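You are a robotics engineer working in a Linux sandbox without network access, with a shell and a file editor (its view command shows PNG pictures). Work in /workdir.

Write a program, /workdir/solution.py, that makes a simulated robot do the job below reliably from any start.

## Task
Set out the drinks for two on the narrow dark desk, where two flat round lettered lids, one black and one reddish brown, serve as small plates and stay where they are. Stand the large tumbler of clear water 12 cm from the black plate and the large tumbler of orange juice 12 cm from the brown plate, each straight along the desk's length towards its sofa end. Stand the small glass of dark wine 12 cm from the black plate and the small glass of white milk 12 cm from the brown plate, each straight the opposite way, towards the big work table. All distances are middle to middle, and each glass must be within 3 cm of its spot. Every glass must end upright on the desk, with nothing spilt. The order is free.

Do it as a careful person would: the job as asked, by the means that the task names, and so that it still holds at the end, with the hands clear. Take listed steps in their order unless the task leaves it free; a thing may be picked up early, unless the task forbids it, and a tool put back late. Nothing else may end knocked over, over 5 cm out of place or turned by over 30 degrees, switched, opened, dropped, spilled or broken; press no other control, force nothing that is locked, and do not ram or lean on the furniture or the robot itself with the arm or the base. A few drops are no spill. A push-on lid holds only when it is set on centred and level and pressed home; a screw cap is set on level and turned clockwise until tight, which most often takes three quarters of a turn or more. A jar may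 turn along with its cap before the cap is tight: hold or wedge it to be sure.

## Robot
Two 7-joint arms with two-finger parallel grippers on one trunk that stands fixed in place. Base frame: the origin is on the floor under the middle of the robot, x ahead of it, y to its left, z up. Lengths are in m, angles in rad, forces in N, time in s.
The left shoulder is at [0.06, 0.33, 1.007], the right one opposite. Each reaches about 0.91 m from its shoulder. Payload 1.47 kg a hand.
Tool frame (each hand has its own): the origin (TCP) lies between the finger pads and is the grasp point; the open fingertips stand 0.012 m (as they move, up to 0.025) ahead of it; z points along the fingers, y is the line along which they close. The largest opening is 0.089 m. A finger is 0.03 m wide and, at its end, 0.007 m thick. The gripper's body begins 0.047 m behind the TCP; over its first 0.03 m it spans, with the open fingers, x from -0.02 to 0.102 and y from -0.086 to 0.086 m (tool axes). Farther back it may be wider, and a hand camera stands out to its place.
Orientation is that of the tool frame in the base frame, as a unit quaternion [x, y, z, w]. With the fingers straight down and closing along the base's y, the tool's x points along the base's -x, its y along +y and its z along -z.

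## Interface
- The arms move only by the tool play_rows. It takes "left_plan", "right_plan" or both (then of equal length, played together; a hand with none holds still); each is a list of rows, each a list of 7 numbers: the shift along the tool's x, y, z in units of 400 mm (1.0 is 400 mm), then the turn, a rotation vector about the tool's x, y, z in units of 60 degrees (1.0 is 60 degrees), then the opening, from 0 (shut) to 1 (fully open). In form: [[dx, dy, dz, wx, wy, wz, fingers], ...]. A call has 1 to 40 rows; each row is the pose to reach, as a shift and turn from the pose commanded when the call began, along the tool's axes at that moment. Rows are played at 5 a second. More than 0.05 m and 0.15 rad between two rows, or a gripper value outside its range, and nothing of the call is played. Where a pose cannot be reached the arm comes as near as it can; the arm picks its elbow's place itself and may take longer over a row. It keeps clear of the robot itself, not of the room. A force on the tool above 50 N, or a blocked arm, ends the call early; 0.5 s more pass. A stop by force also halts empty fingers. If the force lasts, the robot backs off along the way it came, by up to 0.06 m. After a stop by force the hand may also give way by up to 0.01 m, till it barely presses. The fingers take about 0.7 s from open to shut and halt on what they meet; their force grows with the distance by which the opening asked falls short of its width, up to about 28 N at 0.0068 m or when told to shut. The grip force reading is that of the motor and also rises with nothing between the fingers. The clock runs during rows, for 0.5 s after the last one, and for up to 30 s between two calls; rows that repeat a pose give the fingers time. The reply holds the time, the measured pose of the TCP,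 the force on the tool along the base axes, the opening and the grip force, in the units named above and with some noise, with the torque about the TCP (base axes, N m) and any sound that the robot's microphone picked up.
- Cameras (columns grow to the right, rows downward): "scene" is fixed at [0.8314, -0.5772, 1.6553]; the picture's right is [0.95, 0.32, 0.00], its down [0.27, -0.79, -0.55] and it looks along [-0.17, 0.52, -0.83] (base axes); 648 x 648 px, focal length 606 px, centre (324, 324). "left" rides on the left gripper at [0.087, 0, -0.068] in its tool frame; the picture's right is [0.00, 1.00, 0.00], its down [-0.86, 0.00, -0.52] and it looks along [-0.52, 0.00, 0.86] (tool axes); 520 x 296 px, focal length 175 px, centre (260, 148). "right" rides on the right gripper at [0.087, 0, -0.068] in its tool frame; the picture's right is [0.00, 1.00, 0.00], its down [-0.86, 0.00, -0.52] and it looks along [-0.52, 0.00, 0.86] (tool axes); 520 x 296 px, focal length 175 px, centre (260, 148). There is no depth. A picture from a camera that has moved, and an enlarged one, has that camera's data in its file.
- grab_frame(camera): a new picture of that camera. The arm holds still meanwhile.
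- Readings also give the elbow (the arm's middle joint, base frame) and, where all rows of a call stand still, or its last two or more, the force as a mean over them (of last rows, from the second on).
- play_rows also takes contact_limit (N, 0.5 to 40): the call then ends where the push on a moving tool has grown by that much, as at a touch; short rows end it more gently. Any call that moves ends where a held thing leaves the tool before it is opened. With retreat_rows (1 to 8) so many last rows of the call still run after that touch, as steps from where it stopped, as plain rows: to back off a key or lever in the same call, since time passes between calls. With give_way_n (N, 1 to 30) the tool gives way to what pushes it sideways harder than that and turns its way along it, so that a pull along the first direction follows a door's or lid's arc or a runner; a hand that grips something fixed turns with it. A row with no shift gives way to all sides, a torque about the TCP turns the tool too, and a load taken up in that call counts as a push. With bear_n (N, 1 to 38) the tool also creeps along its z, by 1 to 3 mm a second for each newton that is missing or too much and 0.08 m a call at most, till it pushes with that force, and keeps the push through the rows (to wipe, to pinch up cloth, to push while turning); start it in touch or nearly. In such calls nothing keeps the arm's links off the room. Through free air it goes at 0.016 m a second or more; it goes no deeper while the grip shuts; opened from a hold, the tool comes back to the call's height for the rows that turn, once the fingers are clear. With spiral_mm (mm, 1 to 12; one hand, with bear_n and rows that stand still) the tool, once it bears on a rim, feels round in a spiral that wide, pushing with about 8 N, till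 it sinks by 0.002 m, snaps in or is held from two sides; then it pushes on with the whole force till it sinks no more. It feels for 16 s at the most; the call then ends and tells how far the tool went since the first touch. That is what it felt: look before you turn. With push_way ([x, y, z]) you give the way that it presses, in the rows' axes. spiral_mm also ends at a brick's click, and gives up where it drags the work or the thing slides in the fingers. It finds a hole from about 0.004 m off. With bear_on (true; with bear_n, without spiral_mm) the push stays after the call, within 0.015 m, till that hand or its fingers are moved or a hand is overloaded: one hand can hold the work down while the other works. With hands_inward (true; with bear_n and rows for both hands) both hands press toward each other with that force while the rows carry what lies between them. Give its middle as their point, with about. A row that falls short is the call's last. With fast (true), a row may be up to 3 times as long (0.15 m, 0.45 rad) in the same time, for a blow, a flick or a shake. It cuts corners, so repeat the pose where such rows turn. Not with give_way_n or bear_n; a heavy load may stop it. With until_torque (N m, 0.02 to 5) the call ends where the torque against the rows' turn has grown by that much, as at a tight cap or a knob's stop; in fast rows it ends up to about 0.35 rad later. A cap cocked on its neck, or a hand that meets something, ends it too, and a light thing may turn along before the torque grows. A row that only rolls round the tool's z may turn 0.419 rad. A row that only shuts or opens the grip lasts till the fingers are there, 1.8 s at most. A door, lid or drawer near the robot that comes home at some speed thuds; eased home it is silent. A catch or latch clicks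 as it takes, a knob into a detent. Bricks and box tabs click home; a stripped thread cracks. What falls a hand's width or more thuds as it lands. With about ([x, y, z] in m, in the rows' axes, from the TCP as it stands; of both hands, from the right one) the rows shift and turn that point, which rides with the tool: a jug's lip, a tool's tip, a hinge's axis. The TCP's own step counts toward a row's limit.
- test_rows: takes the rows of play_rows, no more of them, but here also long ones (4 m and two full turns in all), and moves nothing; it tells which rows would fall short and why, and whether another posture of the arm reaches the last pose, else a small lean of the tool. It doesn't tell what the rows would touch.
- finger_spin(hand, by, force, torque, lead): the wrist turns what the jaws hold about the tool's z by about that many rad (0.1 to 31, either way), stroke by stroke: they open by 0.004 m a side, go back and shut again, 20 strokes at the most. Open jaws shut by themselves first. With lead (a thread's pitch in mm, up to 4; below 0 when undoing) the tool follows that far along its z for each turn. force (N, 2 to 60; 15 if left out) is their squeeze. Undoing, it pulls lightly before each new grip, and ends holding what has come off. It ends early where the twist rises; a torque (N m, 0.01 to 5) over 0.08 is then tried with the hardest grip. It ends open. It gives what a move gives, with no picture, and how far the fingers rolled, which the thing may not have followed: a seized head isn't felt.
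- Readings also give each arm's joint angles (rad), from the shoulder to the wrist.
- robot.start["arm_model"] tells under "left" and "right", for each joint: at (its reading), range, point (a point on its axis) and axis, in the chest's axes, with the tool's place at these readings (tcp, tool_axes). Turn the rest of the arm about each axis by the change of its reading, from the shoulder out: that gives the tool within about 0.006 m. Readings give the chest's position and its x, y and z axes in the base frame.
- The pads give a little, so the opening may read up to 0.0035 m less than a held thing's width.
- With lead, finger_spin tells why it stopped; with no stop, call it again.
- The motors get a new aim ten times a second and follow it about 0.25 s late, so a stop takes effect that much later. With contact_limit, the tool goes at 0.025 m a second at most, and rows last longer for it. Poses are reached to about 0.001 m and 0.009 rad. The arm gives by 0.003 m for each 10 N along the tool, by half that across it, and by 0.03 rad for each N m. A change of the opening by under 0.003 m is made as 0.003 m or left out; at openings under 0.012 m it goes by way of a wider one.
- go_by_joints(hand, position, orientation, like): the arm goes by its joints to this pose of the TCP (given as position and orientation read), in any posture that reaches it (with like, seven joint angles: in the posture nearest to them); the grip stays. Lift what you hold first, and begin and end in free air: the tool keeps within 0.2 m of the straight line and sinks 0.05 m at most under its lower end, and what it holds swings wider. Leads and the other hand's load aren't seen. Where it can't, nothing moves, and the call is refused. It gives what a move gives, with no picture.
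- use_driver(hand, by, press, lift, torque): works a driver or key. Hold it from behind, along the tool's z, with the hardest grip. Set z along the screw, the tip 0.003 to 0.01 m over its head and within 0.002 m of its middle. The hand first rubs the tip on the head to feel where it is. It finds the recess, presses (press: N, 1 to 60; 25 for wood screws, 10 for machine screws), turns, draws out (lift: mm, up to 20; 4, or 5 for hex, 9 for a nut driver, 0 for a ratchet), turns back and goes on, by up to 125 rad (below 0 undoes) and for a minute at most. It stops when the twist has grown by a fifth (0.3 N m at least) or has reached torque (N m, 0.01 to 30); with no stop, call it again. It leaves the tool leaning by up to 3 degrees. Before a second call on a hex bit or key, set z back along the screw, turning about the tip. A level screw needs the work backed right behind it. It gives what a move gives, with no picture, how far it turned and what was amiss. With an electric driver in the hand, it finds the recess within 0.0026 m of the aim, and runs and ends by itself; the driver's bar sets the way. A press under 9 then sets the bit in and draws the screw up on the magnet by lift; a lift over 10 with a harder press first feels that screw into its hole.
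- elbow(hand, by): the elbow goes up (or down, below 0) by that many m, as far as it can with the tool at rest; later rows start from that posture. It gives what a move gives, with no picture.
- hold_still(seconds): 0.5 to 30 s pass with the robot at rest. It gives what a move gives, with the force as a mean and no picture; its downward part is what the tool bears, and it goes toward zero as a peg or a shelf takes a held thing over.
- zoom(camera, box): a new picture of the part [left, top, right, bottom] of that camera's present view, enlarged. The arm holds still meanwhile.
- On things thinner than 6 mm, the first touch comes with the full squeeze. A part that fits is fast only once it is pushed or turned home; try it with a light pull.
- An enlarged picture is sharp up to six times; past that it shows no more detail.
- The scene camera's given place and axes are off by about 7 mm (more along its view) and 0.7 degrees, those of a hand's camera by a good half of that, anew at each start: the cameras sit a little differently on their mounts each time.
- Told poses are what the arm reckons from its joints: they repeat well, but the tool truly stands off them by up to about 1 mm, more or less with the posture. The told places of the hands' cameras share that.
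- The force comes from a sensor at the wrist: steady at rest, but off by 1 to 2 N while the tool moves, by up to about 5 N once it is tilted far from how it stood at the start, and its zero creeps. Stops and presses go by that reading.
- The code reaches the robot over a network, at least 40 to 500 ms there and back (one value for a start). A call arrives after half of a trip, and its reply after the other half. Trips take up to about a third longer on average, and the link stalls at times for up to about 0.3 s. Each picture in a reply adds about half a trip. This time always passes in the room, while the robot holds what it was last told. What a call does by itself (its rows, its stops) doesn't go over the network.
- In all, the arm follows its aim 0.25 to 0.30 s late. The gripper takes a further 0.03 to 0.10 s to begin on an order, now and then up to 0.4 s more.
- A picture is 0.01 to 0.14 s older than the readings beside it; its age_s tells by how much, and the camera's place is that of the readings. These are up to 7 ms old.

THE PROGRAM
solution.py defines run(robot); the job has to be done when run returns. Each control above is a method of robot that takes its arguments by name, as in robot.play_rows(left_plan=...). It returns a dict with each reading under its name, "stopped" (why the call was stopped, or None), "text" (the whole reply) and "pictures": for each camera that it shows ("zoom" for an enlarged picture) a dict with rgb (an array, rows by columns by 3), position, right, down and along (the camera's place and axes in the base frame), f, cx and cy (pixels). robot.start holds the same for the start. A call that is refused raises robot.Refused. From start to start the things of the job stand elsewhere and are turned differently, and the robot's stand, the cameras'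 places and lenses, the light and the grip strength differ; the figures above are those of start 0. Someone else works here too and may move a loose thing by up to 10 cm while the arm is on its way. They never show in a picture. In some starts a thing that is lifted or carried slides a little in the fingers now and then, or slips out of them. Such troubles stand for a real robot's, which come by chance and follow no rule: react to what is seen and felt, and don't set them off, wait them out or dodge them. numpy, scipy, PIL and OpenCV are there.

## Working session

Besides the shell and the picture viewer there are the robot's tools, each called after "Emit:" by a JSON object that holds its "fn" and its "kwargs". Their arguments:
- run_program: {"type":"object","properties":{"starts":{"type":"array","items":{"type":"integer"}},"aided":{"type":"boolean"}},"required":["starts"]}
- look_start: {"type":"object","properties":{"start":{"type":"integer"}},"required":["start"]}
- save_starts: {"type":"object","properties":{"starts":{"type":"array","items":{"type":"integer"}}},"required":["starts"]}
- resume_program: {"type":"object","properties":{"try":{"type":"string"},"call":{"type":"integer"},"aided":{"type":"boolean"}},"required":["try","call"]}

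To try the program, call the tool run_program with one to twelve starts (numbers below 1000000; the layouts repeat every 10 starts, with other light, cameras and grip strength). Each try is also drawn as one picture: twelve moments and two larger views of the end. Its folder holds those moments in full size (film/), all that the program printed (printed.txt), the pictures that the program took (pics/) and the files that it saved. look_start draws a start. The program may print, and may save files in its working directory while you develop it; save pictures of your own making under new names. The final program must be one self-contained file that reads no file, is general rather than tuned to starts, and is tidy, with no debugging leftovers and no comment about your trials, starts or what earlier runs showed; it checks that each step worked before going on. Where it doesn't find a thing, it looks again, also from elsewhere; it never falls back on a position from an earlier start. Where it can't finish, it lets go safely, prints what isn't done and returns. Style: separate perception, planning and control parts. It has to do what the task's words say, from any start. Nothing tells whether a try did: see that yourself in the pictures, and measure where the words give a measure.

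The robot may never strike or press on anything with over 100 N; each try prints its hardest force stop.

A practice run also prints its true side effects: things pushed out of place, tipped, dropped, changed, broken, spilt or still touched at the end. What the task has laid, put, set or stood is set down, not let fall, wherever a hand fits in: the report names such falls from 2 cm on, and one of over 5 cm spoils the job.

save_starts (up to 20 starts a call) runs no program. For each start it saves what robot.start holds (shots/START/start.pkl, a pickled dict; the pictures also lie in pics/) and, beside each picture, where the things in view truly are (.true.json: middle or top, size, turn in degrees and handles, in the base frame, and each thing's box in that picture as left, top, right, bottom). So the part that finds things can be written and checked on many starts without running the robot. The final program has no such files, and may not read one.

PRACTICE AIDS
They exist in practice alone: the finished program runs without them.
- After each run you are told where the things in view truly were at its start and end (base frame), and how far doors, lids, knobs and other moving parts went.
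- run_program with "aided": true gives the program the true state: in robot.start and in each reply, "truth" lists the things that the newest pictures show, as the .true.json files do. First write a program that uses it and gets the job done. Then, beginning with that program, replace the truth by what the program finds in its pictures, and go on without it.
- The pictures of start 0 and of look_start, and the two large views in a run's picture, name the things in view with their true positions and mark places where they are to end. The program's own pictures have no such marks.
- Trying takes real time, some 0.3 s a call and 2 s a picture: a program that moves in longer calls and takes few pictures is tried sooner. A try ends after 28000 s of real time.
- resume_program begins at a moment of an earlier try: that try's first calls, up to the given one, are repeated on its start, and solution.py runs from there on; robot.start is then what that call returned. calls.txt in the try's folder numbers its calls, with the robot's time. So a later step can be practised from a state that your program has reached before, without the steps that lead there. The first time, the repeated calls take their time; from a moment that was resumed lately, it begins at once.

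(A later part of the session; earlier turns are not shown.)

```bash
cd /workdir && cat build.sh && wc -l src/*.py && cat src/perception.py
```

```text
#!/bin/bash
# usage: build.sh final|dev|truth
cd /workdir
python - "$1" <<'P'
import sys
m=open('src/main.py').read().replace('#PERCEPTION#\n',open('src/perception.py').read()+'\n')
open('dev/sol.py','w').write(m)
if sys.argv[1]!='final': m+=open('src/tail.py').read().replace('@TRUTH@',str(sys.argv[1]=='truth'))
if sys.argv[1]!='lib': open('solution.py','w').write(m)
P
  624 src/main.py
  266 src/perception.py
   65 src/tail.py
  955 total

COARSE, FINE = 0.002, 0.001  # cell sizes of the plan views in which rims are sought
SEARCH_SPAN = 0.62  # how far along the desk things are sought, either way

# The front corner of a finger's tip and the rear corner of its pad, in the tool frame.
FINGER_TIP = np.array([0.0147, 0.04985, 0.0120])
PAD_CORNER = np.array([-0.0130, 0.04452, 0.0099])


class View:
    """A picture together with the camera that took it."""

    def __init__(self, picture):
        self.rgb = np.asarray(picture["rgb"], np.uint8)
        self.grey = cv2.cvtColor(self.rgb, cv2.COLOR_RGB2GRAY).astype(np.float32)
        self.shade = np.log(self.grey + 15)
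        self.origin = np.array(picture["position"], float)
        self.axes = np.column_stack([picture["right"], picture["down"], picture["along"]])
        self.focal = picture["f"]
        self.centre = np.array([picture["cx"], picture["cy"]]) - 0.5
        self.clear = np.zeros(self.grey.shape, np.uint8)
        self.clear[2:-2, 2:-2] = 1

    def pixels(self, points):
        local = (points - self.origin) @ self.axes
        return self.centre + self.focal * local[..., :2] / np.maximum(local[..., 2:], 1e-4)

    def plan(self, image, grid, height):
        """Redraw an image on a level grid; also tells which of its cells are in sight."""
        points = np.concatenate([grid, np.full(grid.shape[:-1] + (1,), height)], axis=-1)
        pixels = self.pixels(points).clip(-9, 9999).astype(np.float32)
        return (cv2.remap(image, pixels, None, cv2.INTER_LINEAR, borderMode=cv2.BORDER_REPLICATE),
                cv2.remap(self.clear, pixels, None, cv2.INTER_NEAREST) > 0)

    def hide(self, points):
        """Mark the outline of these points as blocking the view."""
        ahead = points[(points - self.origin) @ self.axes[:, 2] > 0.005]
        if len(ahead):
            cv2.fillConvexPoly(self.clear, cv2.convexHull(self.pixels(ahead).astype(np.int32)), 0)


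class HandView(View):
    """A hand camera's view, corrected for its mount, without what the hand covers."""

    def __init__(self, picture, tool_position, tool_turn, opening, mount_error):
        super().__init__(picture)
        self.tool_position, self.tool_turn = tool_position, tool_turn
        self.origin, self.axes = self.remounted(mount_error)
        for box in finger_boxes(opening):
            self.hide(tool_position + corners(box) @ tool_turn.T)
        self.clear[max(int(self.centre[1] + 0.78 * self.focal), 0):] = 0

    def remounted(self, error):
        """The camera's place and axes after a shift and a turn in the tool frame."""
        turn = Rotation.from_rotvec(self.tool_turn @ error[3:]).as_matrix()
        return self.origin + self.tool_turn @ error[:3], turn @ self.axes


def finger_marks(view, side):
    """Where one dark finger shows against the wall: the column and row of its tip and
    the column of its inner edge, in focal lengths from the picture's centre."""
    zoom = 4
    grey = cv2.resize(cv2.GaussianBlur(view.grey, (0, 0), 0.7), None, fx=zoom, fy=zoom)
    focal, (cx, cy) = view.focal * zoom, (view.centre + 0.5) * zoom
    left, right = sorted(int(cx + side * share * focal) for share in (0.28, 0.56))
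    top, bottom = int(cy + 0.12 * focal), int(cy + 0.45 * focal)
    window = grey[max(top, 0):bottom, max(left, 0):right]
    middle = (np.median(window[:int(0.02 * focal)]) + np.percentile(window, 15)) / 2
    labels, count = ndimage.label(window < middle)
    if count == 0:
        return None
    finger = labels == 1 + np.bincount(labels.ravel())[1:].argmax()
    tip = np.argmax(finger.sum(axis=1) > 0.02 * focal)
    tip_columns = np.flatnonzero(finger[tip + int(0.012 * focal):][:1].any(axis=0))
    if len(tip_columns) == 0:
        return None
    columns = np.flatnonzero(finger[tip:tip + int(0.2 * focal)].any(axis=0))
    inner = columns[-1] + 1 if side < 0 else columns[0]
    return np.array([left + tip_columns.mean() + 0.5 - cx, top + tip - cy, left + inner - cx]) / focal


def measure_mount_error(view):
    """The shift and turn of a hand camera that explain where it sees the open fingers."""
    marks = {side: finger_marks(view, side) for side in (-1, 1)}
    if any(mark is None for mark in marks.values()):
        return None

    def misfit(error):
        origin, axes = view.remounted(error)
        misses = []
        for side, seen in marks.items():
            points = np.array([FINGER_TIP, PAD_CORNER]) * (1, side, 1) @ view.tool_turn.T
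            tip, corner = (view.tool_position + points - origin) @ axes
            misses.append(np.array([*tip[:2] / tip[2], corner[0] / corner[2]]) - seen)
        return np.concatenate([np.ravel(misses) / 0.001, error / 0.003])

    fit = least_squares(misfit, np.zeros(6), x_scale=0.001)
    return fit.x if np.abs(fit.fun).max() < 5 else None


def find_desk(views, yaws):
    """Find the dark band between two parallel edges, a desk's depth apart."""
    step = 0.004
    distances = np.arange(0.2, 1.4, step)
    depth = int(DESK_DEPTH / step)
    shades = [cv2.GaussianBlur(view.shade, (0, 0), 0.8) for view in views]
    best, least = None, 1.0
    for yaw in yaws:
        grid = Desk(yaw, 0.0).grid(distances, np.arange(-0.6, 0.6, 0.01))
        rise = count = 0
        for view, shade in zip(views, shades):
            plan, seen = view.plan(shade, grid, DESK_TOP)
            seen = seen[2:] & seen[:-2]
            rise = rise + (np.tanh((plan[2:] - plan[:-2]) / 0.15) * seen).sum(axis=1)
            count = count + seen.sum(axis=1)
        rise = rise / np.maximum(count, 40)
        scores = rise[depth:] + ndimage.maximum_filter1d(-rise, 13)[:-depth]
        if scores.max() > least:
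            least = scores.max()
            best = Desk(yaw, distances[scores.argmax()] - step)
    return best


def ring_scores(view, grid, radius, height):
    """For each cell, how well the edges round it follow a level circle of this radius
    (0 to 1, summed over the part in sight), and the share of the circle in sight."""
    plan, seen = view.plan(view.shade, grid, DESK_TOP + height)
    if not seen.any():
        return np.zeros(seen.shape), np.zeros(seen.shape)
    down, right = np.gradient(cv2.GaussianBlur(plan, (0, 0), 0.6))
    power = down ** 2 + right ** 2
    weight = seen / (power + 4 * np.median(power[seen]) + 1e-9)
    cell = length(grid[1, 0] - grid[0, 0])
    size = int(radius / cell) + 4
    rows, columns = np.mgrid[-size:size + 1, -size:size + 1] * cell
    ring = np.clip((0.002 - np.abs(np.hypot(rows, columns) - radius)) / cell + 0.5, 0, 1)
    ring /= ring.sum()
    angle = 2 * np.arctan2(columns, rows)

    def gather(image, kernel):
        return cv2.filter2D(image.astype(np.float32), -1, kernel.astype(np.float32),
                            borderType=cv2.BORDER_CONSTANT)

    return (gather((down ** 2 - right ** 2) * weight, ring * np.cos(angle))
            + gather(2 * down * right * weight, ring * np.sin(angle))), gather(seen, ring)


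def steepness(view, places, height):
    """A weight that is 1 straight below the camera and falls off for slanting looks."""
    drop = view.origin[2] - DESK_TOP - height
    return (drop / np.hypot(length(places - view.origin[:2]), drop)) ** 3


def shape_scores(views, grid, shape):
    """For each cell, how well the shape's rim and face fit there in all the views."""
    total = weight = 0
    for view, (radius, height) in product(views, ((shape.rim, shape.height),
                                                  (shape.face, shape.level))):
        score, share = ring_scores(view, grid, radius, height)
        steep = steepness(view, grid, height)
        total, weight = total + steep * score, weight + steep * share
    return total / (weight + 0.3)


def summit(scores, grid, allowed):
    """The highest allowed score and its place, found to a fraction of a cell."""
    row, column = np.unravel_index(np.where(allowed, scores, -1).argmax(), scores.shape)
    around = np.s_[max(row - 1, 0):row + 2, max(column - 1, 0):column + 2]
    weights = np.maximum(scores[around] - 0.6 * scores[row, column], 1e-9)
    return scores[row, column], np.average(grid[around].reshape(-1, 2), 0, weights.ravel())


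def patch(centre, half, cell):
    """A square plan grid round a place."""
    steps = np.arange(-int(half / cell), int(half / cell) + 1) * cell
    return centre + np.stack(np.meshgrid(steps, steps, indexing="ij"), axis=-1)


def cylinder(place, shape, lift=0.0):
    """Points round the foot and the top of a thing."""
    circle = place + (shape.radius + 0.005) * unit(np.linspace(0, 2 * np.pi, 24))
    return np.array([[*point, DESK_TOP + height] for point in circle
                     for height in (0, shape.height + lift)])


def has_room(grid, shape, desk, things):
    """The cells where this shape could stand on the desk beside the known things."""
    room = ((np.abs(desk.depth(grid) - DESK_DEPTH / 2) < DESK_DEPTH / 2 - 0.015)
            & (np.abs(desk.offset(grid)) < SEARCH_SPAN))
    for name, place in things.items():
        room &= length(grid - place) > shape.radius + SHAPES[name].radius - 0.008
    return room


def face_colour(views, place, shape):
    """The red, green and blue of a drink or of a lid's face, averaged over the views."""
    grid = patch(place, 0.6 * shape.face, COARSE)
    total = weight = 1e-9
    for view in views:
        colours, seen = view.plan(view.rgb, grid, DESK_TOP + shape.level)
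        if seen.any():
            share = seen.mean() * steepness(view, place, shape.level)
            total, weight = total + share * np.median(colours[seen], axis=0), weight + share
    return np.ones(3) * total / weight


def redness(colour):
    return np.log((colour[0] + 10) / (colour[1:].mean() + 10))


def lightness(colour):
    return np.log(colour.mean() + 10)


# What to seek, plainest first, and the trait that picks it out among finds of its shape.
SEARCH_ORDER = (("brown lid", redness), ("black lid", None), ("juice", redness),
                ("milk", lightness), ("water", None), ("wine", None))
LEAST_SCORES = {LID: 0.45, TUMBLER: 0.26, SMALL_GLASS: 0.26}
# The first of each pair must exceed the second in this trait by so much.
CONTRASTS = (("brown lid", "black lid", redness, 0.12), ("juice", "water", redness, 0.35),
             ("milk", "wine", lightness, 0.5))


def find_things(views, desk):
    """The places of the lids and glasses by name; what is in doubt is left out.
    Each find is blanked in the views, so that its edges mislead no later search."""
    grid = desk.grid(np.arange(-0.03, DESK_DEPTH + 0.03, COARSE),
                     np.arange(-SEARCH_SPAN - 0.045, SEARCH_SPAN + 0.045, COARSE))
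    things, colours = {}, {}
    for name, trait in SEARCH_ORDER:
        shape = SHAPES[name]
        scores, room = shape_scores(views, grid, shape), has_room(grid, shape, desk, things)
        finds = []
        for _ in range(3 if trait else 1):
            score, place = summit(scores, grid, room)
            room &= length(grid - place) > 1.8 * shape.radius
            if score > LEAST_SCORES[shape]:
                finds.append((place, face_colour(views, place, shape)))
        if finds:
            things[name], colours[name] = max(finds, key=lambda f: trait(f[1]) if trait else 0)
            for view in views:
                view.hide(cylinder(things[name], shape))
    return {name: things[name] for *pair, trait, margin in CONTRASTS for name in pair
            if set(pair) <= set(things) and trait(colours[pair[0]]) > trait(colours[pair[1]]) + margin}


def locate(view, name, expected, slack):
    """The place of a glass in a close view, or None if it is not near the expected one."""
    shape = SHAPES[name]
    grid = patch(expected, shape.radius + 0.05, FINE)
    score, place = summit(shape_scores([view], grid, shape), grid, length(grid - expected) < 0.045)
    return place if score > 0.15 and length(place - expected) < slack else None


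def stranger_near(view, desk, things, held):
    """Whether a glass or a lid shows round the carried glass where none should be."""
    hand = view.tool_position[:2]
    others = {name: place for name, place in things.items() if name != held}
    view.hide(cylinder(hand, SHAPES[held], lift=0.025))
    for name, place in others.items():
        view.hide(cylinder(place, SHAPES[name]))
    grid = patch(hand, 0.23, COARSE)
    near = length(grid - hand) < 0.19
    return any(summit(shape_scores([view], grid, shape), grid,
                      near & has_room(grid, shape, desk, {**others, held: hand}))[0] > least
               for shape, least in LEAST_SCORES.items())
```

```bash
cd /workdir && cat src/main.py
```

```text
"""Set out the drinks for two beside the two lids on the narrow desk.

The program repeats one cycle until every glass is seen on its spot: survey
the desk with the hand cameras, plan the next move, and carry that glass low
over the desk, round the other things.  Every step is checked; after a
surprise the glass is set down and the cycle begins anew.

A pose is (x, y, z, tilt, heading) in the base frame: the fingers lean by
`tilt` from straight down towards `heading`, with the hand camera on top.
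"""
from collections import Counter, namedtuple
from functools import lru_cache
from itertools import product

import cv2
import numpy as np
from scipy import ndimage, sparse
from scipy.optimize import least_squares
from scipy.sparse.csgraph import dijkstra
from scipy.spatial.transform import Rotation

# --------------------------------------------------------------------------
# The job, the things and the hand (m, N)
# --------------------------------------------------------------------------

DESK_TOP = 0.74
DESK_DEPTH = 0.45
WALL_GAP = 0.01

# rim: radius of the rim's middle; face, level: radius and height of the drink or the label
Shape = namedtuple("Shape", "radius height rim face level weight")
TUMBLER = Shape(0.040, 0.092, 0.0384, 0.0355, 0.045, 3.8)
SMALL_GLASS = Shape(0.031, 0.058, 0.029, 0.0265, 0.026, 1.8)
LID = Shape(0.041, 0.008, 0.0388, 0.034, 0.008, None)

SHAPES = {"black lid": LID, "brown lid": LID, "juice": TUMBLER,
          "milk": SMALL_GLASS, "water": TUMBLER, "wine": SMALL_GLASS}

# Each drink's lid, and its distance from that lid towards the work table.
SETTING = {"water": ("black lid", -0.12), "wine": ("black lid", 0.12),
           "juice": ("brown lid", -0.12), "milk": ("brown lid", 0.12)}
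ON_SPOT = 0.018

SHOULDERS = {"left": np.array([0.06, 0.33, 1.007]),
             "right": np.array([0.06, -0.33, 1.007])}
FULL_OPENING = 0.089


class Trouble(Exception):
    """A step did not work out as planned."""


def unit(angle):
    """The level unit vector, or vectors, at this angle."""
    return np.stack([np.cos(angle), np.sin(angle)], axis=-1)


def bearing(vector):
    return np.arctan2(vector[..., 1], vector[..., 0])


def length(vector):
    return np.linalg.norm(vector, axis=-1)


def tool_axes(tilt, heading):
    """The tool's x, y and z as the columns of a rotation matrix."""
    x = np.array([*np.cos(tilt) * unit(heading), np.sin(tilt)])
    z = np.array([*np.sin(tilt) * unit(heading), -np.cos(tilt)])
    return np.column_stack([x, np.cross(z, x), z])


def finger_boxes(opening):
    """Boxes round both fingers, as x, y and z ranges in the tool frame."""
    pad = opening / 2
    one = [((-0.015, 0.015), (pad, pad + 0.010), (-0.015, 0.013)),
           ((-0.016, 0.016), (pad, pad + 0.020), (-0.035, -0.015)),
           ((-0.020, 0.020), (0.02, pad + 0.030), (-0.050, -0.035))]
    return one + [(x, (-y[1], -y[0]), z) for x, y, z in one]


HAND_BOXES = finger_boxes(FULL_OPENING) + [
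    ((-0.020, 0.020), (-0.086, 0.086), (-0.085, -0.047)),  # knuckles
    ((-0.038, 0.038), (-0.056, 0.056), (-0.150, -0.075)),  # body
    ((-0.060, -0.030), (-0.020, 0.020), (-0.130, -0.080)),  # connector
    ((0.070, 0.104), (-0.018, 0.018), (-0.095, -0.047)),  # camera
    ((-0.042, 0.042), (-0.042, 0.042), (-0.290, -0.150)),  # wrist
    ((-0.118, 0.000), (-0.060, 0.060), (-0.290, -0.208)),  # wrist housing
]


def corners(box):
    return np.array(list(product(*box)))


class Desk:
    """The desk seen from the robot: `across` points from its front edge to the
    wall, `along` to the left, which is towards the work table."""

    def __init__(self, yaw, front):
        self.yaw, self.front = yaw, front
        self.across, self.along = unit(yaw), unit(yaw + np.pi / 2)

    def point(self, depth, offset):
        return (np.multiply.outer(self.front + depth, self.across)
                + np.multiply.outer(offset, self.along))

    def grid(self, depths, offsets):
        return self.point(*np.meshgrid(depths, offsets, indexing="ij"))

    def depth(self, place):
        return place @ self.across - self.front

    def offset(self, place):
        return place @ self.along


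# --------------------------------------------------------------------------
# Perception
# --------------------------------------------------------------------------
#PERCEPTION#

# --------------------------------------------------------------------------
# Planning
# --------------------------------------------------------------------------

TILTS = np.radians([15, 25, 35, 45, 55])
SWINGS = np.radians(np.arange(-48, 49, 12))  # heading, counted from straight out of the shoulder
PATH_CELL = 0.0125
TURN_LENGTH = 0.15  # m of path that a turn of one radian counts as
LEAST_GAP = 0.006
OUTLINE_CELL, OUTLINE_HALF = 0.002, 0.4

# path: the poses of the hand along the way, were the glass standing on the desk
Move = namedtuple("Move", "cost name side tilt path")


def spots_for(things, desk):
    """Where each drink has to stand."""
    return {name: things[lid] + shift * desk.along for name, (lid, shift) in SETTING.items()}


def misplaced(things, desk):
    return [name for name, spot in spots_for(things, desk).items()
            if length(things[name] - spot) > ON_SPOT]


def rest_pose(side, desk):
    heading = desk.yaw + np.radians(10 if side == "left" else -10)
    return np.array([*SHOULDERS[side][:2] + 0.40 * unit(heading), 1.12, np.radians(30), heading])


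def wall_pose(side, desk, attempt):
    """A pose in which the camera sees the fingertips against the light wall."""
    shoulder = SHOULDERS[side][:2]
    out = np.clip(DESK_DEPTH - desk.depth(shoulder) - 0.33, 0.42, 0.72)
    return np.array([*shoulder + out * desk.across, 1.30 + 0.04 * attempt,
                     np.radians(105 + 5 * attempt), desk.yaw])


def survey_poses(desk, attempt):
    """For each hand, the poses from which its camera overlooks the nearer part of the
    desk.  Each further attempt looks from other places."""
    shift = (0.0, 0.08, -0.08)[attempt % 3]
    poses = {side: [] for side in SHOULDERS}
    for index, offset in enumerate(np.array([-0.36, -0.12, 0.12, 0.36]) + shift):
        for depth in (0.11, 0.33) if index % 2 == 0 else (0.33, 0.11):
            aim = desk.point(depth, offset)
            side = min(SHOULDERS, key=lambda s: length(aim - SHOULDERS[s][:2]))
            ray = aim - SHOULDERS[side][:2]
            tilt = np.radians(np.interp(length(ray), (0.45, 0.90), (20, 46)))
            out = length(ray) - 0.27 * np.tan(tilt - np.radians(21)) - 0.03
            place = SHOULDERS[side][:2] + np.clip(out, 0.36, 0.78) * unit(bearing(ray))
            poses[side].append(np.array([*place, 0.96, tilt, bearing(ray)]))
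    return poses


def grip_height(shape, tilt):
    """The lowest TCP height that keeps the palm off the rim and the fingertips off lids."""
    depth = (0.042 - shape.radius * np.sin(tilt)) / np.cos(tilt)
    return DESK_TOP + max(shape.height - depth, 0.034)


def within_reach(side, places, height, tilt, headings):
    """Whether the wrist lies well between the folded and the stretched arm's reach."""
    flat = places - SHOULDERS[side][:2]
    rise = height - SHOULDERS[side][2]
    ahead = (flat * unit(headings)).sum(-1) * np.sin(tilt) - rise * np.cos(tilt)
    aside = np.sqrt(np.maximum(length(flat) ** 2 + rise ** 2 - ahead ** 2, 0))
    wrist = np.hypot(ahead - 0.247, aside - 0.076)
    return (wrist > 0.23) & (wrist < 0.636)


@lru_cache(maxsize=None)
def outline(shape, tilt, obstacle):
    """A map, ahead and to the left of the TCP, of the distance to the glass and to
    those parts of the open hand that hang low enough to meet this obstacle."""
    points = np.vstack([
        np.array(list(product(*(np.linspace(a, b, int((b - a) / 0.004) + 2) for a, b in box))))
        for box in HAND_BOXES]) @ tool_axes(tilt, 0.0).T
    low = points[grip_height(shape, tilt) + points[:, 2] < DESK_TOP + obstacle.height + 0.012]
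    size = int(2 * OUTLINE_HALF / OUTLINE_CELL) + 1
    cells = np.moveaxis(np.indices((size, size)), 0, -1) * OUTLINE_CELL - OUTLINE_HALF
    free = length(cells) > shape.radius
    free[tuple(np.rint((low[:, :2] + OUTLINE_HALF) / OUTLINE_CELL).astype(int).T)] = False
    return ndimage.distance_transform_edt(free) * OUTLINE_CELL


def gap_to(name, tilt, places, headings, obstacle, where):
    """The gap between the hand with its glass at these places and another thing."""
    ray = where - places
    local = length(ray)[..., None] * unit(bearing(ray) - headings)
    distances = outline(SHAPES[name], tilt, obstacle)
    index = np.clip(np.rint((local + OUTLINE_HALF) / OUTLINE_CELL), 0, len(distances) - 1)
    return distances[tuple(np.moveaxis(index.astype(int), -1, 0))] - obstacle.radius


class Planner:
    """Chooses which glass to move next, with which hand and along which path."""

    def __init__(self, desk, things, failures):
        self.desk, self.things, self.failures = desk, things, failures
        self.spots = spots_for(things, desk)
        used = [desk.offset(place) for place in (*things.values(), *self.spots.values())]
        self.stretch = min(*used, -0.40), max(*used, 0.40)
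        self.solved = {}

    def next_move(self):
        """The first move of the cheapest plan.  It may lead to a free place in between,
        where glasses are in each other's way or no hand reaches both ends."""
        todo = misplaced(self.things, self.desk)
        direct = [self.route(name, self.things) for name in todo]
        detours = [self.route(name, self.things, park=True) for name in SETTING]
        moves = list(filter(None, direct + detours))
        totals = [move.cost + self.cost_to_finish(after(move, self.things)) for move in moves]
        if np.isfinite(totals).any():
            return moves[np.argmin(totals)]
        return next((move for move in moves if move.name in todo), None)

    def cost_to_finish(self, things):
        """The cost of the best order that takes each misplaced glass straight to its spot."""
        todo = misplaced(things, self.desk)
        key = tuple((name, *things[name].round(3)) for name in todo)
        if todo and key not in self.solved:
            moves = filter(None, (self.route(name, things) for name in todo))
            self.solved[key] = min((move.cost + self.cost_to_finish(after(move, things))
                                    for move in moves), default=np.inf)
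        return self.solved[key] if todo else 0.0

    def route(self, name, things, park=False):
        """The cheapest move of one glass to its spot, or to a free place near it."""
        spot = self.spots[name]
        depths = lattice(self.desk.depth(spot), 0.03, DESK_DEPTH - 0.03)
        offsets = lattice(self.desk.offset(spot), self.stretch[0] - 0.02, self.stretch[1] + 0.02)
        places = self.desk.grid(depths, offsets)
        miss = length(places - spot)
        if park:
            others = [p for n, p in (*things.items(), *self.spots.items()) if n != name]
            free = np.min([length(places - p) for p in others], axis=0) > 0.14
            ending = np.where(free & (length(places - things[name]) > 0.05), 3 * miss, np.inf)
        else:
            ending = np.where(miss < 1.1 * PATH_CELL, 60 * miss, np.inf)
        ends = np.isfinite(ending)
        if not ends.any():
            return None

        grips = []
        for side, tilt in product(SHOULDERS, TILTS):
            base = 0.5 * tilt + self.failures[name, side, tilt]
            pick = 0.15 * self.risk(name, things, side, tilt, things[name])
            put = ending[ends, None] + 0.15 * self.risk(name, things, side, tilt, places[ends])
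            grips.append((base + pick.min() + put.min(), base + pick, side, tilt))
        best = None
        for bound, pick, side, tilt in sorted(grips, key=lambda grip: grip[0]):
            if bound >= (best.cost if best else np.inf):
                break
            risk = self.risk(name, things, side, tilt, places)
            cost, nodes = cheapest_path(risk, length(places - things[name]).argmin(), pick,
                                        ending[..., None] + 0.15 * risk)
            if cost < (best.cost if best else np.inf):
                track = np.vstack([things[name], places[nodes[0], nodes[1]]])
                headings = bearing(track - SHOULDERS[side][:2]) + SWINGS[[nodes[2][0], *nodes[2]]]
                height = grip_height(SHAPES[name], tilt)
                path = np.array([[*p, height, tilt, h] for p, h in zip(track, headings)])
                best = Move(cost, name, side, tilt, path)
        return best

    def risk(self, name, things, side, tilt, places):
        """The cost of a metre of path at each place and swing; infinite where the hand
        could not stand the glass down there and open."""
        shape, desk = SHAPES[name], self.desk
        places = places[..., None, :]
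        headings = bearing(places - SHOULDERS[side][:2]) + SWINGS
        gap = self.gap_to_bounds(tilt, places, headings)
        cost = 1 + 2 * SWINGS ** 2 + 300 * np.maximum(shape.radius + 0.03 - desk.depth(places), 0)
        for other, where in things.items():
            if SHAPES[other] is LID:
                room = length(places - where) - shape.radius - LID.radius
                cost = cost + 30 * np.clip(1 - room / 0.015, 0, 1)
            elif other != name:
                gap = np.minimum(gap, gap_to(name, tilt, places, headings, SHAPES[other], where))
        cost = cost + 20 * np.clip(1 - gap / 0.035, 0, 1) ** 2
        reached = within_reach(side, places, grip_height(shape, tilt), tilt, headings)
        return np.where(reached & (gap >= LEAST_GAP), cost, np.inf)

    def gap_to_bounds(self, tilt, places, headings):
        """The hand's gap to the wall and to the ends of the stretch of desk in use."""
        desk = self.desk
        hull = (np.vstack([corners(box) for box in HAND_BOXES]) @ tool_axes(tilt, 0.0).T)[:, :2]
        angles = np.linspace(-np.pi, np.pi, 73)
        extents = (unit(angles) @ hull.T).max(axis=1)
        bounds = ((0.0, DESK_DEPTH + WALL_GAP - desk.depth(places)),
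                  (np.pi / 2, self.stretch[1] + 0.12 - desk.offset(places)),
                  (-np.pi / 2, desk.offset(places) - self.stretch[0] + 0.12))
        return np.min([room - np.interp(desk.yaw + way - headings, angles, extents, period=2 * np.pi)
                       for way, room in bounds], axis=0)


def after(move, things):
    return {**things, move.name: move.path[-1, :2]}


def lattice(through, low, high):
    """Values from low to high, one path cell apart and in step with `through`."""
    first = through + np.ceil((low - through) / PATH_CELL) * PATH_CELL
    return np.arange(first, high, PATH_CELL)


def cheapest_path(risk, first_cell, start_costs, end_costs):
    """Search the grid of places and swings; gives the cost and the path's indices."""
    number = np.arange(risk.size).reshape(risk.shape)
    source = risk.size
    starts = number.reshape(-1, len(SWINGS))[first_cell]
    edges = [(np.full(len(starts), source), starts, start_costs)]
    scale = np.array([PATH_CELL, PATH_CELL, TURN_LENGTH * (SWINGS[1] - SWINGS[0])])
    for step in ((0, 0, 1), (1, 0, 0), (0, 1, 0), (1, 1, 0), (1, -1, 0)):
        here = tuple(slice(max(-s, 0), n - max(s, 0)) for s, n in zip(step, risk.shape))
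        there = tuple(slice(max(s, 0), n - max(-s, 0)) for s, n in zip(step, risk.shape))
        weights = (risk[here] + risk[there]) / 2 * length(step * scale)
        edges.append((number[here].ravel(), number[there].ravel(), weights.ravel()))
    tails, heads, weights = map(np.concatenate, zip(*edges))
    usable = np.isfinite(weights)
    graph = sparse.csr_matrix((weights[usable], (tails[usable], heads[usable])), (source + 1,) * 2)
    costs, previous = dijkstra(graph, directed=False, indices=source, return_predecessors=True)
    totals = costs[:source] + end_costs.ravel()
    chain = [totals.argmin()]
    if not np.isfinite(totals[chain[0]]):
        return np.inf, None
    while previous[chain[-1]] != source:
        chain.append(previous[chain[-1]])
    return totals[chain[0]], np.unravel_index(chain[::-1], risk.shape)


def carry_legs(path):
    """Smooth a path and cut it into short legs of poses, each eased in and out."""
    steps = length(np.diff(path, axis=0) * (1, 1, 0, 0, TURN_LENGTH))
    marks = np.concatenate([[0], np.cumsum(steps + 1e-9)])
    fine = np.linspace(0, marks[-1], int(marks[-1] / 0.002) + 2)
    dense = np.column_stack([np.interp(fine, marks, column) for column in path.T])
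    smooth = ndimage.gaussian_filter1d(dense, 4, axis=0, mode="nearest")
    smooth[0], smooth[-1] = path[0], path[-1]
    count = int(marks[-1] / 0.08) + 1
    ease = (1 - np.cos(np.linspace(0, np.pi, 8)[1:])) / 2
    return [smooth[np.rint((leg + ease) / count * (len(fine) - 1)).astype(int)]
            for leg in range(count)]


# --------------------------------------------------------------------------
# Control
# --------------------------------------------------------------------------

HOVER_HEIGHT = 0.885
CARRY_LIFT = 0.018
MOST_CYCLES = 20


def raised(pose, by):
    return pose + np.array([0, 0, by, 0, 0])


def at_height(pose, height):
    return raised(pose, height - pose[2])


class Arm:
    """One arm with its gripper and camera."""

    def __init__(self, robot, side):
        self.robot, self.side = robot, side
        self.readings = robot.start
        self.fingers = 1.0
        self.mount_error = np.zeros(6)

    def read(self, name):
        return np.array(self.readings[f"{self.side}_{name}"])

    @property
    def axes(self):
        return Rotation.from_quat(self.read("orientation")).as_matrix()

    @property
    def pose(self):
        x, y, z = self.axes.T
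        return np.array([*self.read("position"), np.arctan2(x[2], -z[2]), np.arctan2(y[0], -y[1])])

    def rows(self, poses):
        axes, here = self.axes, self.read("position")
        rows = []
        for pose in poses:
            shift = axes.T @ (pose[:3] - here)
            turn = Rotation.from_matrix(axes.T @ tool_axes(*pose[3:])).as_rotvec()
            rows.append([*map(float, shift / 0.4), *map(float, turn / (np.pi / 3)), self.fingers])
        return rows

    def play(self, rows, **options):
        """Play the rows; gives the reason for a stop, or None."""
        self.readings = self.robot.play_rows(**{f"{self.side}_plan": rows}, **options)
        return self.readings["stopped"]

    def go(self, pose, step=0.04, **options):
        """Go straight to a pose; gives the reason for a stop, or None."""
        way = pose - self.pose
        count = int(max(length(way[:3]) / step, length(way[3:]) / 0.12)) + 1
        return self.play(self.rows(np.linspace(self.pose, pose, min(count, 40) + 1)[1:]), **options)

    def reach(self, pose, **options):
        """Go straight to a pose and make sure of having got there."""
        self.confirm(pose, self.go(pose, **options))

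    def confirm(self, pose, stopped):
        miss = self.pose - pose
        if stopped or length(miss[:3]) > 0.008 or length(miss[3:]) > 0.06:
            raise Trouble(f"the {self.side} hand did not reach its pose ({stopped or 'fell short'})")

    def can_follow(self, poses):
        reply = self.robot.test_rows(**{f"{self.side}_plan": self.rows(poses)})
        return "every row is in reach" in reply["text"]

    def swing_to(self, pose):
        """Go by the joints to a pose, with the elbow up and the wrist untwisted."""
        turn = pose[4] * (-1 if self.side == "left" else 1)
        self.readings = self.robot.go_by_joints(
            hand=self.side, position=pose[:3].tolist(),
            orientation=Rotation.from_matrix(tool_axes(*pose[3:])).as_quat().tolist(),
            like=[float(turn), -0.3, 0.0, 2.2, 0.0, 0.6, 0.0])
        self.confirm(pose, self.readings["stopped"])

    def set_fingers(self, *openings):
        self.fingers = openings[-1]
        self.play([[0.0] * 6 + [float(opening)] for opening in openings])

    def load(self):
        """The downward force on the tool at rest."""
        self.readings = self.robot.hold_still(seconds=0.5)
        return -self.read("mean force")[2]

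    def look(self, box=None):
        if box:
            picture = self.robot.zoom(camera=self.side, box=box)["pictures"]["zoom"]
        else:
            picture = self.robot.grab_frame(camera=self.side)["pictures"][self.side]
        return HandView(picture, self.read("position"), self.axes, self.read("width"),
                        self.mount_error)


class Job:
    """Runs the cycles of looking, planning and carrying."""

    def __init__(self, robot):
        self.robot = robot
        self.arms = {side: Arm(robot, side) for side in SHOULDERS}
        self.desk = None
        self.todo = list(SETTING)
        self.failures = Counter()

    def serve(self):
        self.desk = self.locate_desk()
        for arm in self.arms.values():
            self.prepare(arm)
        for _ in range(MOST_CYCLES):
            things = self.survey()
            self.todo = misplaced(things, self.desk)
            if not self.todo:
                return
            move = Planner(self.desk, things, self.failures).next_move()
            if move is None:
                raise Trouble("no free way was found")
            arm = self.arms[move.side]
            try:
                self.transfer(arm, move, things)
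            except (Trouble, self.robot.Refused) as trouble:
                print(f"Looking again after trouble with the {move.name}: {trouble}")
                self.failures[move.name, move.side, move.tilt] += 0.3
            self.withdraw(arm)
        self.todo = misplaced(self.survey(), self.desk)
        if self.todo:
            raise Trouble("too many attempts")

    def locate_desk(self):
        picture = self.robot.start["pictures"]["scene"]
        for _ in range(3):
            desk = find_desk([View(picture)], np.radians(np.arange(-90, 90, 0.5)))
            if desk:
                return desk
            picture = self.robot.grab_frame(camera="scene")["pictures"]["scene"]
        raise Trouble("the desk was not found")

    def prepare(self, arm):
        """Measure how the camera sits on the hand, then take up the resting pose."""
        height, width = self.robot.start["pictures"][arm.side]["rgb"].shape[:2]
        for attempt in range(3):
            try:
                arm.swing_to(wall_pose(arm.side, self.desk, attempt))
            except (Trouble, self.robot.Refused):
                continue
            error = measure_mount_error(arm.look([width // 4, height // 2, 3 * width // 4, height]))
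            if error is not None:
                arm.mount_error = error
                break
        arm.swing_to(rest_pose(arm.side, self.desk))

    def survey(self):
        """Look over the whole desk, from other places if need be, and find all things."""
        for attempt in range(4):
            views = []
            for side, poses in survey_poses(self.desk, attempt).items():
                arm = self.arms[side]
                for pose in poses:
                    arm.go(pose)
                    views.append(arm.look())
                arm.go(rest_pose(side, self.desk))
            self.desk = find_desk(views, self.desk.yaw + np.radians(np.arange(-3, 3, 0.25))) or self.desk
            things = find_things(views, self.desk)
            missing = [name for name in SHAPES if name not in things]
            if not missing:
                return things
        raise Trouble("not found: " + ", ".join(missing))

    def transfer(self, arm, move, things):
        """Take one glass and carry it along its path; it is set down whatever happens."""
        shape = SHAPES[move.name]
        grip = self.approach(arm, move)
        empty = arm.load()
        try:
            arm.set_fingers(0.0, 0.0)
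            self.check_width(arm, shape)
        except Trouble:
            arm.set_fingers(1.0, 1.0)
            raise
        try:
            arm.reach(raised(grip, CARRY_LIFT), step=0.005)
            self.check_hold(arm, shape, empty)
            for leg in carry_legs(np.vstack([grip, move.path[1:]])):
                poses = raised(leg, CARRY_LIFT)
                arm.confirm(poses[-1], arm.play(arm.rows(poses)))
                self.check_hold(arm, shape, empty)
                if stranger_near(arm.look(), self.desk, things, move.name):
                    raise Trouble("something near the way has been moved")
        finally:
            self.set_down(arm, shape, grip[2], empty)

    def approach(self, arm, move):
        """Bring the open fingers down round the glass; gives the pose for gripping."""
        grip = move.path[0].copy()
        arm.reach(at_height(grip, HOVER_HEIGHT))
        samples = np.linspace(0, len(move.path) - 1, 12).astype(int)
        if not arm.can_follow([*move.path[samples], at_height(move.path[-1], HOVER_HEIGHT)]):
            raise Trouble("the way is out of reach")
        grip[:2] = self.sight(arm, move.name, grip[:2], 0.012)
        arm.reach(at_height(grip, DESK_TOP + TUMBLER.height + 0.03), step=0.01)
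        arm.reach(grip, step=0.004, contact_limit=4.0)
        place = self.sight(arm, move.name, grip[:2], 0.008)
        if length(place - arm.pose[:2]) > 0.003:
            grip[:2] = place
            arm.reach(grip, step=0.002)
        return grip

    @staticmethod
    def sight(arm, name, expected, slack):
        place = locate(arm.look(), name, expected, slack)
        if place is None:
            raise Trouble("it is no longer where it was seen")
        return place

    @staticmethod
    def check_width(arm, shape):
        if abs(arm.read("width") - 2 * shape.radius) > 0.006:
            raise Trouble("it is not squarely between the fingers")

    def check_hold(self, arm, shape, empty):
        weight = arm.load() - empty
        self.check_width(arm, shape)
        if weight < 0.5 * shape.weight:
            raise Trouble("the hand does not bear its weight")

    @staticmethod
    def set_down(arm, shape, height, empty):
        """Lower the glass until the desk bears it, then let go.  Fingers that have lost
        the glass stay shut until they are clear of it."""
        floor = at_height(arm.pose, height - 0.004)
        for _ in range(3):
            if arm.load() < empty or arm.read("width") < shape.radius:
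                break
            if arm.go(floor, step=0.0015, contact_limit=shape.weight + 1.0):
                arm.go(raised(arm.pose, -0.0015))
        if arm.read("width") >= shape.radius:
            arm.set_fingers(min(arm.read("width") / FULL_OPENING + 0.05, 1.0), 1.0, 1.0)

    def withdraw(self, arm):
        """Rise straight up, clear of the glasses, and open the hand."""
        if arm.pose[2] < HOVER_HEIGHT - 0.005:
            arm.reach(at_height(arm.pose, HOVER_HEIGHT + 0.01), step=0.012)
        arm.fingers = 1.0
        arm.go(rest_pose(arm.side, self.desk))


def run(robot):
    job = Job(robot)
    try:
        job.serve()
    except (Trouble, robot.Refused) as trouble:
        print(f"Not done: {', '.join(job.todo) or 'the last check'} ({trouble}).")
    else:
        print("All four drinks stand on their spots.")
```

```bash
cd /workdir && cat src/tail.py && cat dev/data.py && cat dev/c1.py dev/c2.py && cat dev/ana.py && ls; ls runs* tries* 2>/dev/null | head -30
```

```text
# ---- development harness ----
import pickle, time
LOG = []
TRUTH = {}
USE_TRUTH = @TRUTH@
NAMES = {"tumbler": ("water", "juice"), "crystal candle holder": ("wine", "milk")}
class Spy:
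    def __init__(s, robot):
        s._r = robot; s.start = robot.start; s.Refused = robot.Refused
    def __getattr__(s, name):
        f = getattr(s._r, name)
        def call(**kw):
            try:
                r = f(**kw)
            except s.Refused as e:
                LOG.append(dict(kind="refused", name=name, kw=kw, text=str(e))); raise
            LOG.append(dict(kind="call", name=name, kw=kw, reply={k: v for k, v in r.items() if k != "pictures"}))
            return r
        return call
_hv = HandView.__init__
def _hv2(self, *a):
    import inspect
    _hv(self, *a); self.truth = LOG[-1]["reply"].get("truth") if LOG else None
    LOG.append(dict(kind="view", args=a, truth=self.truth, by=[f.function for f in inspect.stack(0)[2:4]]))
HandView.__init__ = _hv2
def _wrap(name):
    f = globals()[name]
    def g(*a):
        r = f(*a); LOG.append(dict(kind=name, args=[x for x in a if isinstance(x, (str, float, np.ndarray, dict))], result=(r.yaw, r.front) if isinstance(r, Desk) else r)); return r
    globals()[name] = g
if USE_TRUTH:
    def find_things(views, desk):
        found = {}
        seen = {}
        for v in views:
            for o in v.truth:
                if "centre" in o and (o["name"] in NAMES or o["name"] in ("polish tin lid", "wax tin lid")):
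                    seen.setdefault((o["name"], round(o["centre"][0], 2), round(o["centre"][1], 2)), np.array(o["centre"][:2]))
        def colour(p, shape):
            v = min(views, key=lambda v: length(v.origin[:2] - p) + (0 if v.plan(v.rgb, patch(p, .012), DESK_TOP + shape.level)[1].all() else 1))
            return v.plan(v.rgb, patch(p, .012), DESK_TOP + shape.level)[0].reshape(-1, 3).mean(0)
        for kind, names in NAMES.items():
            ps = []
            for k, p in seen.items():
                if k[0] == kind and all(length(p - q) > .03 for q in ps): ps.append(p)
            ps.sort(key=lambda p: colour(p, SHAPES[names[0]])[0])
            if len(ps) == 2: found.update(zip(names, ps))
        for k, p in seen.items():
            if k[0] == "polish tin lid": found["black lid"] = p
            if k[0] == "wax tin lid": found["brown lid"] = p
        return found
for _n in ("find_things", "find_desk", "locate", "measure_mount_error", "stranger_near"):
    _wrap(_n)
_nm = Planner.next_move
def _nm2(self):
    t = time.time(); m = _nm(self); LOG.append(dict(kind="move", move=m and tuple(m), things=self.things, time=time.time() - t)); return m
Planner.next_move = _nm2
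_run = run
def run(robot):
    try:
        _run(Spy(robot))
    finally:
        pickle.dump(LOG, open("log.pkl", "wb"))
import sys,pickle,glob,numpy as np; sys.path.insert(0,'dev')
from sol import *
from p1 import LAY
from PIL import Image
KIND={'tumbler':('water','juice'),'crystal candle holder':('wine','milk'),'polish tin lid':('black lid',),'wax tin lid':('brown lid',)}
def load(run):
    """yields events with tracked truth"""
    L=pickle.load(open(run+'/log.pkl','rb')); lay=int(run.split('start')[-1])%10
    l=np.array(LAY[lay]); T={n:np.array([*p,DESK_TOP+SHAPES[n].height/2]) for n,p in zip(['water','juice','wine','milk','black lid','brown lid'],l)}
    for e in L:
        tr=e['reply'].get('truth') if e['kind']=='call' else None
        for o in tr or []:
            if o['name'] in KIND and 'centre' in o:
                c=np.array(o['centre']); n=min(KIND[o['name']],key=lambda n:np.linalg.norm(T[n]-c)); T={**T,n:c}
        e['T']=T
    return L
def surveys(run):
    L=load(run); views=[]; out=[]
    for e in L:
        if e['kind']=='view' and 'survey' in e['by']: views.append(e['args'])
        if e['kind']=='find_desk' and e['result']: desk=Desk(*e['result'])
        if e['kind']=='find_things': out.append((views,desk,{n:p[:2] for n,p in e['T'].items()},e['result'])); views=[]
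    return out
import sys; sys.path.insert(0,'dev')
from data import *
def closeups(runs):
    out=[]
    for run in runs:
        L=load(run)
        for i,e in enumerate(L):
            if e['kind']=='move' and e['move']: held=e['move'][1]; tilt=e['move'][3]
            if e['kind']=='view' and ('sight' in e['by'] or 'approach' in e['by']):
                out.append(dict(run=run[-2:],name=held,tilt=np.degrees(tilt),args=e['args'],true=e['T'][held][:2],low=e['args'][1][2]<.85))
    return out
if __name__=='__main__':
    C=closeups(sorted(glob.glob('runs/00[89]_start*'))); pickle.dump(C,open('dev/close.pkl','wb')); print(len(C))
    tiles=[]
    sel=[c for c in C if c['run'] in('20','25')][:20]
    for c in sel:
        v=HandView(*c['args']); sh=SHAPES[c['name']]; s=np.arange(-150,150)*.0004; h=unit(np.arctan2(*v.tool_turn[1::-1,0]))
        g=c['true']-s[:,None,None]*h+s[None,:,None]*np.array([h[1],-h[0]])
        im,seen=v.plan(v.rgb,g,DESK_TOP+sh.height); im=(255*(im/255.)**.6).astype('u1'); im[~seen]=im[~seen]//2+np.array([0,0,60],'u1')
        for a in np.arange(0,6.28,.3): cv2.circle(im,tuple(np.rint(150+unit(a)*sh.radius/.0004).astype(int).tolist()),1,(0,255,0),-1)
        cv2.putText(im,'%s %d'%(c['name'],c['tilt']+.5),(3,15),0,.5,(255,255,0)); tiles.append(im)
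    Image.fromarray(np.vstack([np.hstack(tiles[i:i+4]) for i in range(0,20,4)])).save('dev/a.png')
import sys; sys.path.insert(0,'dev')
from data import *
C=pickle.load(open('dev/close.pkl','rb'))
for c in C: c['v']=HandView(*c['args']); c['h']=unit(np.arctan2(*c['v'].tool_turn[1::-1,0]))
def ring(view,grid,cell,radius,height,hw,sig):
    plan, seen = view.plan(view.shade, grid, DESK_TOP + height)
    down, right = np.gradient(cv2.GaussianBlur(plan, (0, 0), sig))
    power = down ** 2 + right ** 2
    weight = seen / (power + 4 * np.median(power[seen]) + 1e-9)
    size = int((radius+hw) / cell) + 2
    rows, columns = np.mgrid[-size:size + 1, -size:size + 1] * cell
    r = np.clip((hw - np.abs(np.hypot(rows, columns) - radius)) / cell + 0.5, 0, 1); r /= r.sum()
    a = 2 * np.arctan2(columns, rows); f=lambda im,k: cv2.filter2D(im.astype('f4'),-1,k.astype('f4'),borderType=cv2.BORDER_CONSTANT)
    return f((down ** 2 - right ** 2) * weight, r * np.cos(a)) + f(2 * down * right * weight, r * np.sin(a)), f(seen, r)
def test(shape,rings,cell=.0006,sig=1.0):
    E={False:[],True:[]}
    for c in C:
        if SHAPES[c['name']] is not shape: continue
        s=np.arange(-int(.06/cell),int(.06/cell)+1)*cell; g=c['true']+np.stack(np.meshgrid(s,s,indexing='ij'),-1)
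        n=d=0
        for r,h,hw in rings:
            a,b=ring(c['v'],g,cell,r,h,hw,sig); n=n+a; d=d+b
        sc,p=summit(n/np.maximum(d,.5*len(rings)),g,length(g-c['true'])<.012); e=p-c['true']; E[c['low']].append([e@c['h']*1e3,e@[c['h'][1],-c['h'][0]]*1e3,sc])
    o=''
    for k,e in E.items():
        e=np.array(e); o+=' | %s mean %s sd %s max %s score %.2f/%.2f'%('low' if k else 'hov',e[:,:2].mean(0).round(1),e[:,:2].std(0).round(1),np.abs(e[:,:2]).max(0).round(1),e[:,2].min(),e[:,2].mean())
    print(rings,o)
if __name__=='__main__':
    for r in (.037,.0378,.0386,.0394):
        for hw in (.001,.002): test(TUMBLER,[(r,.092,hw)])
    for r in (.033,.034,.035,.036): test(TUMBLER,[(r,.045,.001)])
    for r in (.028,.029,.030,.031):
        for hw in (.001,.002): test(SMALL_GLASS,[(r,.058,hw)])
    for r in (.024,.025,.026,.027):
        for z in (.022,.026): test(SMALL_GLASS,[(r,z,.001)])
import sys; sys.path.insert(0,'dev')
from data import *
np.set_printoptions(precision=1,suppress=True,linewidth=200)
for run in sys.argv[1:]:
    L=load(run); print('==',run); held=None; prev=L[0]['T']; line=''; empty=None; closed=False
    for i,e in enumerate(L):
        if e['kind']=='move':
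            if line: print(line)
            if not e['move']: continue
            held=e['move'][1]; side=e['move'][2]; line='%4d %-5s %s %2.0f:'%(i,held,side[0],np.degrees(e['move'][3])); closed=False
        if e['kind']=='locate': line+=' loc %s'%('None' if e['result'] is None else '%.1f'%(1e3*length(e['result']-e['T'][held][:2])))
        if e['kind']=='call':
            r=e['reply']
            if held and side+'_width' in r:
                w=r[side+'_width']; z=r[side+'_position'][2]
                if e['name']=='hold_still':
                    f=r[side+'_mean force'][2]
                    if not closed: empty=f; z0=z
                    else: line+=' W%.1f'%(empty-f)
                if e['name']=='play_rows' and side+'_plan' in e['kw']:
                    c=e['kw'][side+'_plan'][-1][6]<.5
                    if c and not closed: line+=' close %.1f'%(w*1e3)
                    if closed and not c: line+=' open@%.1f'%((z-z0)*1e3)
                    closed=c
                if r['stopped']: line+=' STOP(%s)'%('touch' if 'as much as was asked' in r['stopped'] else r['stopped'])
            if closed and e['name']=='grab_frame':
                line+=' [h%.0f t%s]'%(1e3*(e['T'][held][2]-DESK_TOP-SHAPES[held].height/2),max([o.get('tilt',0) for o in r.get('truth',[]) if o['name'] in KIND] or ['?']))
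            for n in prev:
                d=length(e['T'][n]-prev[n])
                if d>.002 and n!=held: line+=' !!%s moved %.0f at %d'%(n,d*1e3,i)
            prev=e['T']
    print(line)
build.sh
dev
pics
runs
shots
solution.py
src
start0
runs:
002_start0
003_start0
003_start10
004_start7
007_start0
007_start1
007_start2
007_start3
007_start4
007_start5
007_start6
007_start7
007_start8
007_start9
008_start11
008_start12
009_start20
009_start21
009_start22
009_start23
009_start24
009_start25
009_start26
009_start27
009_start28
009_start29
```

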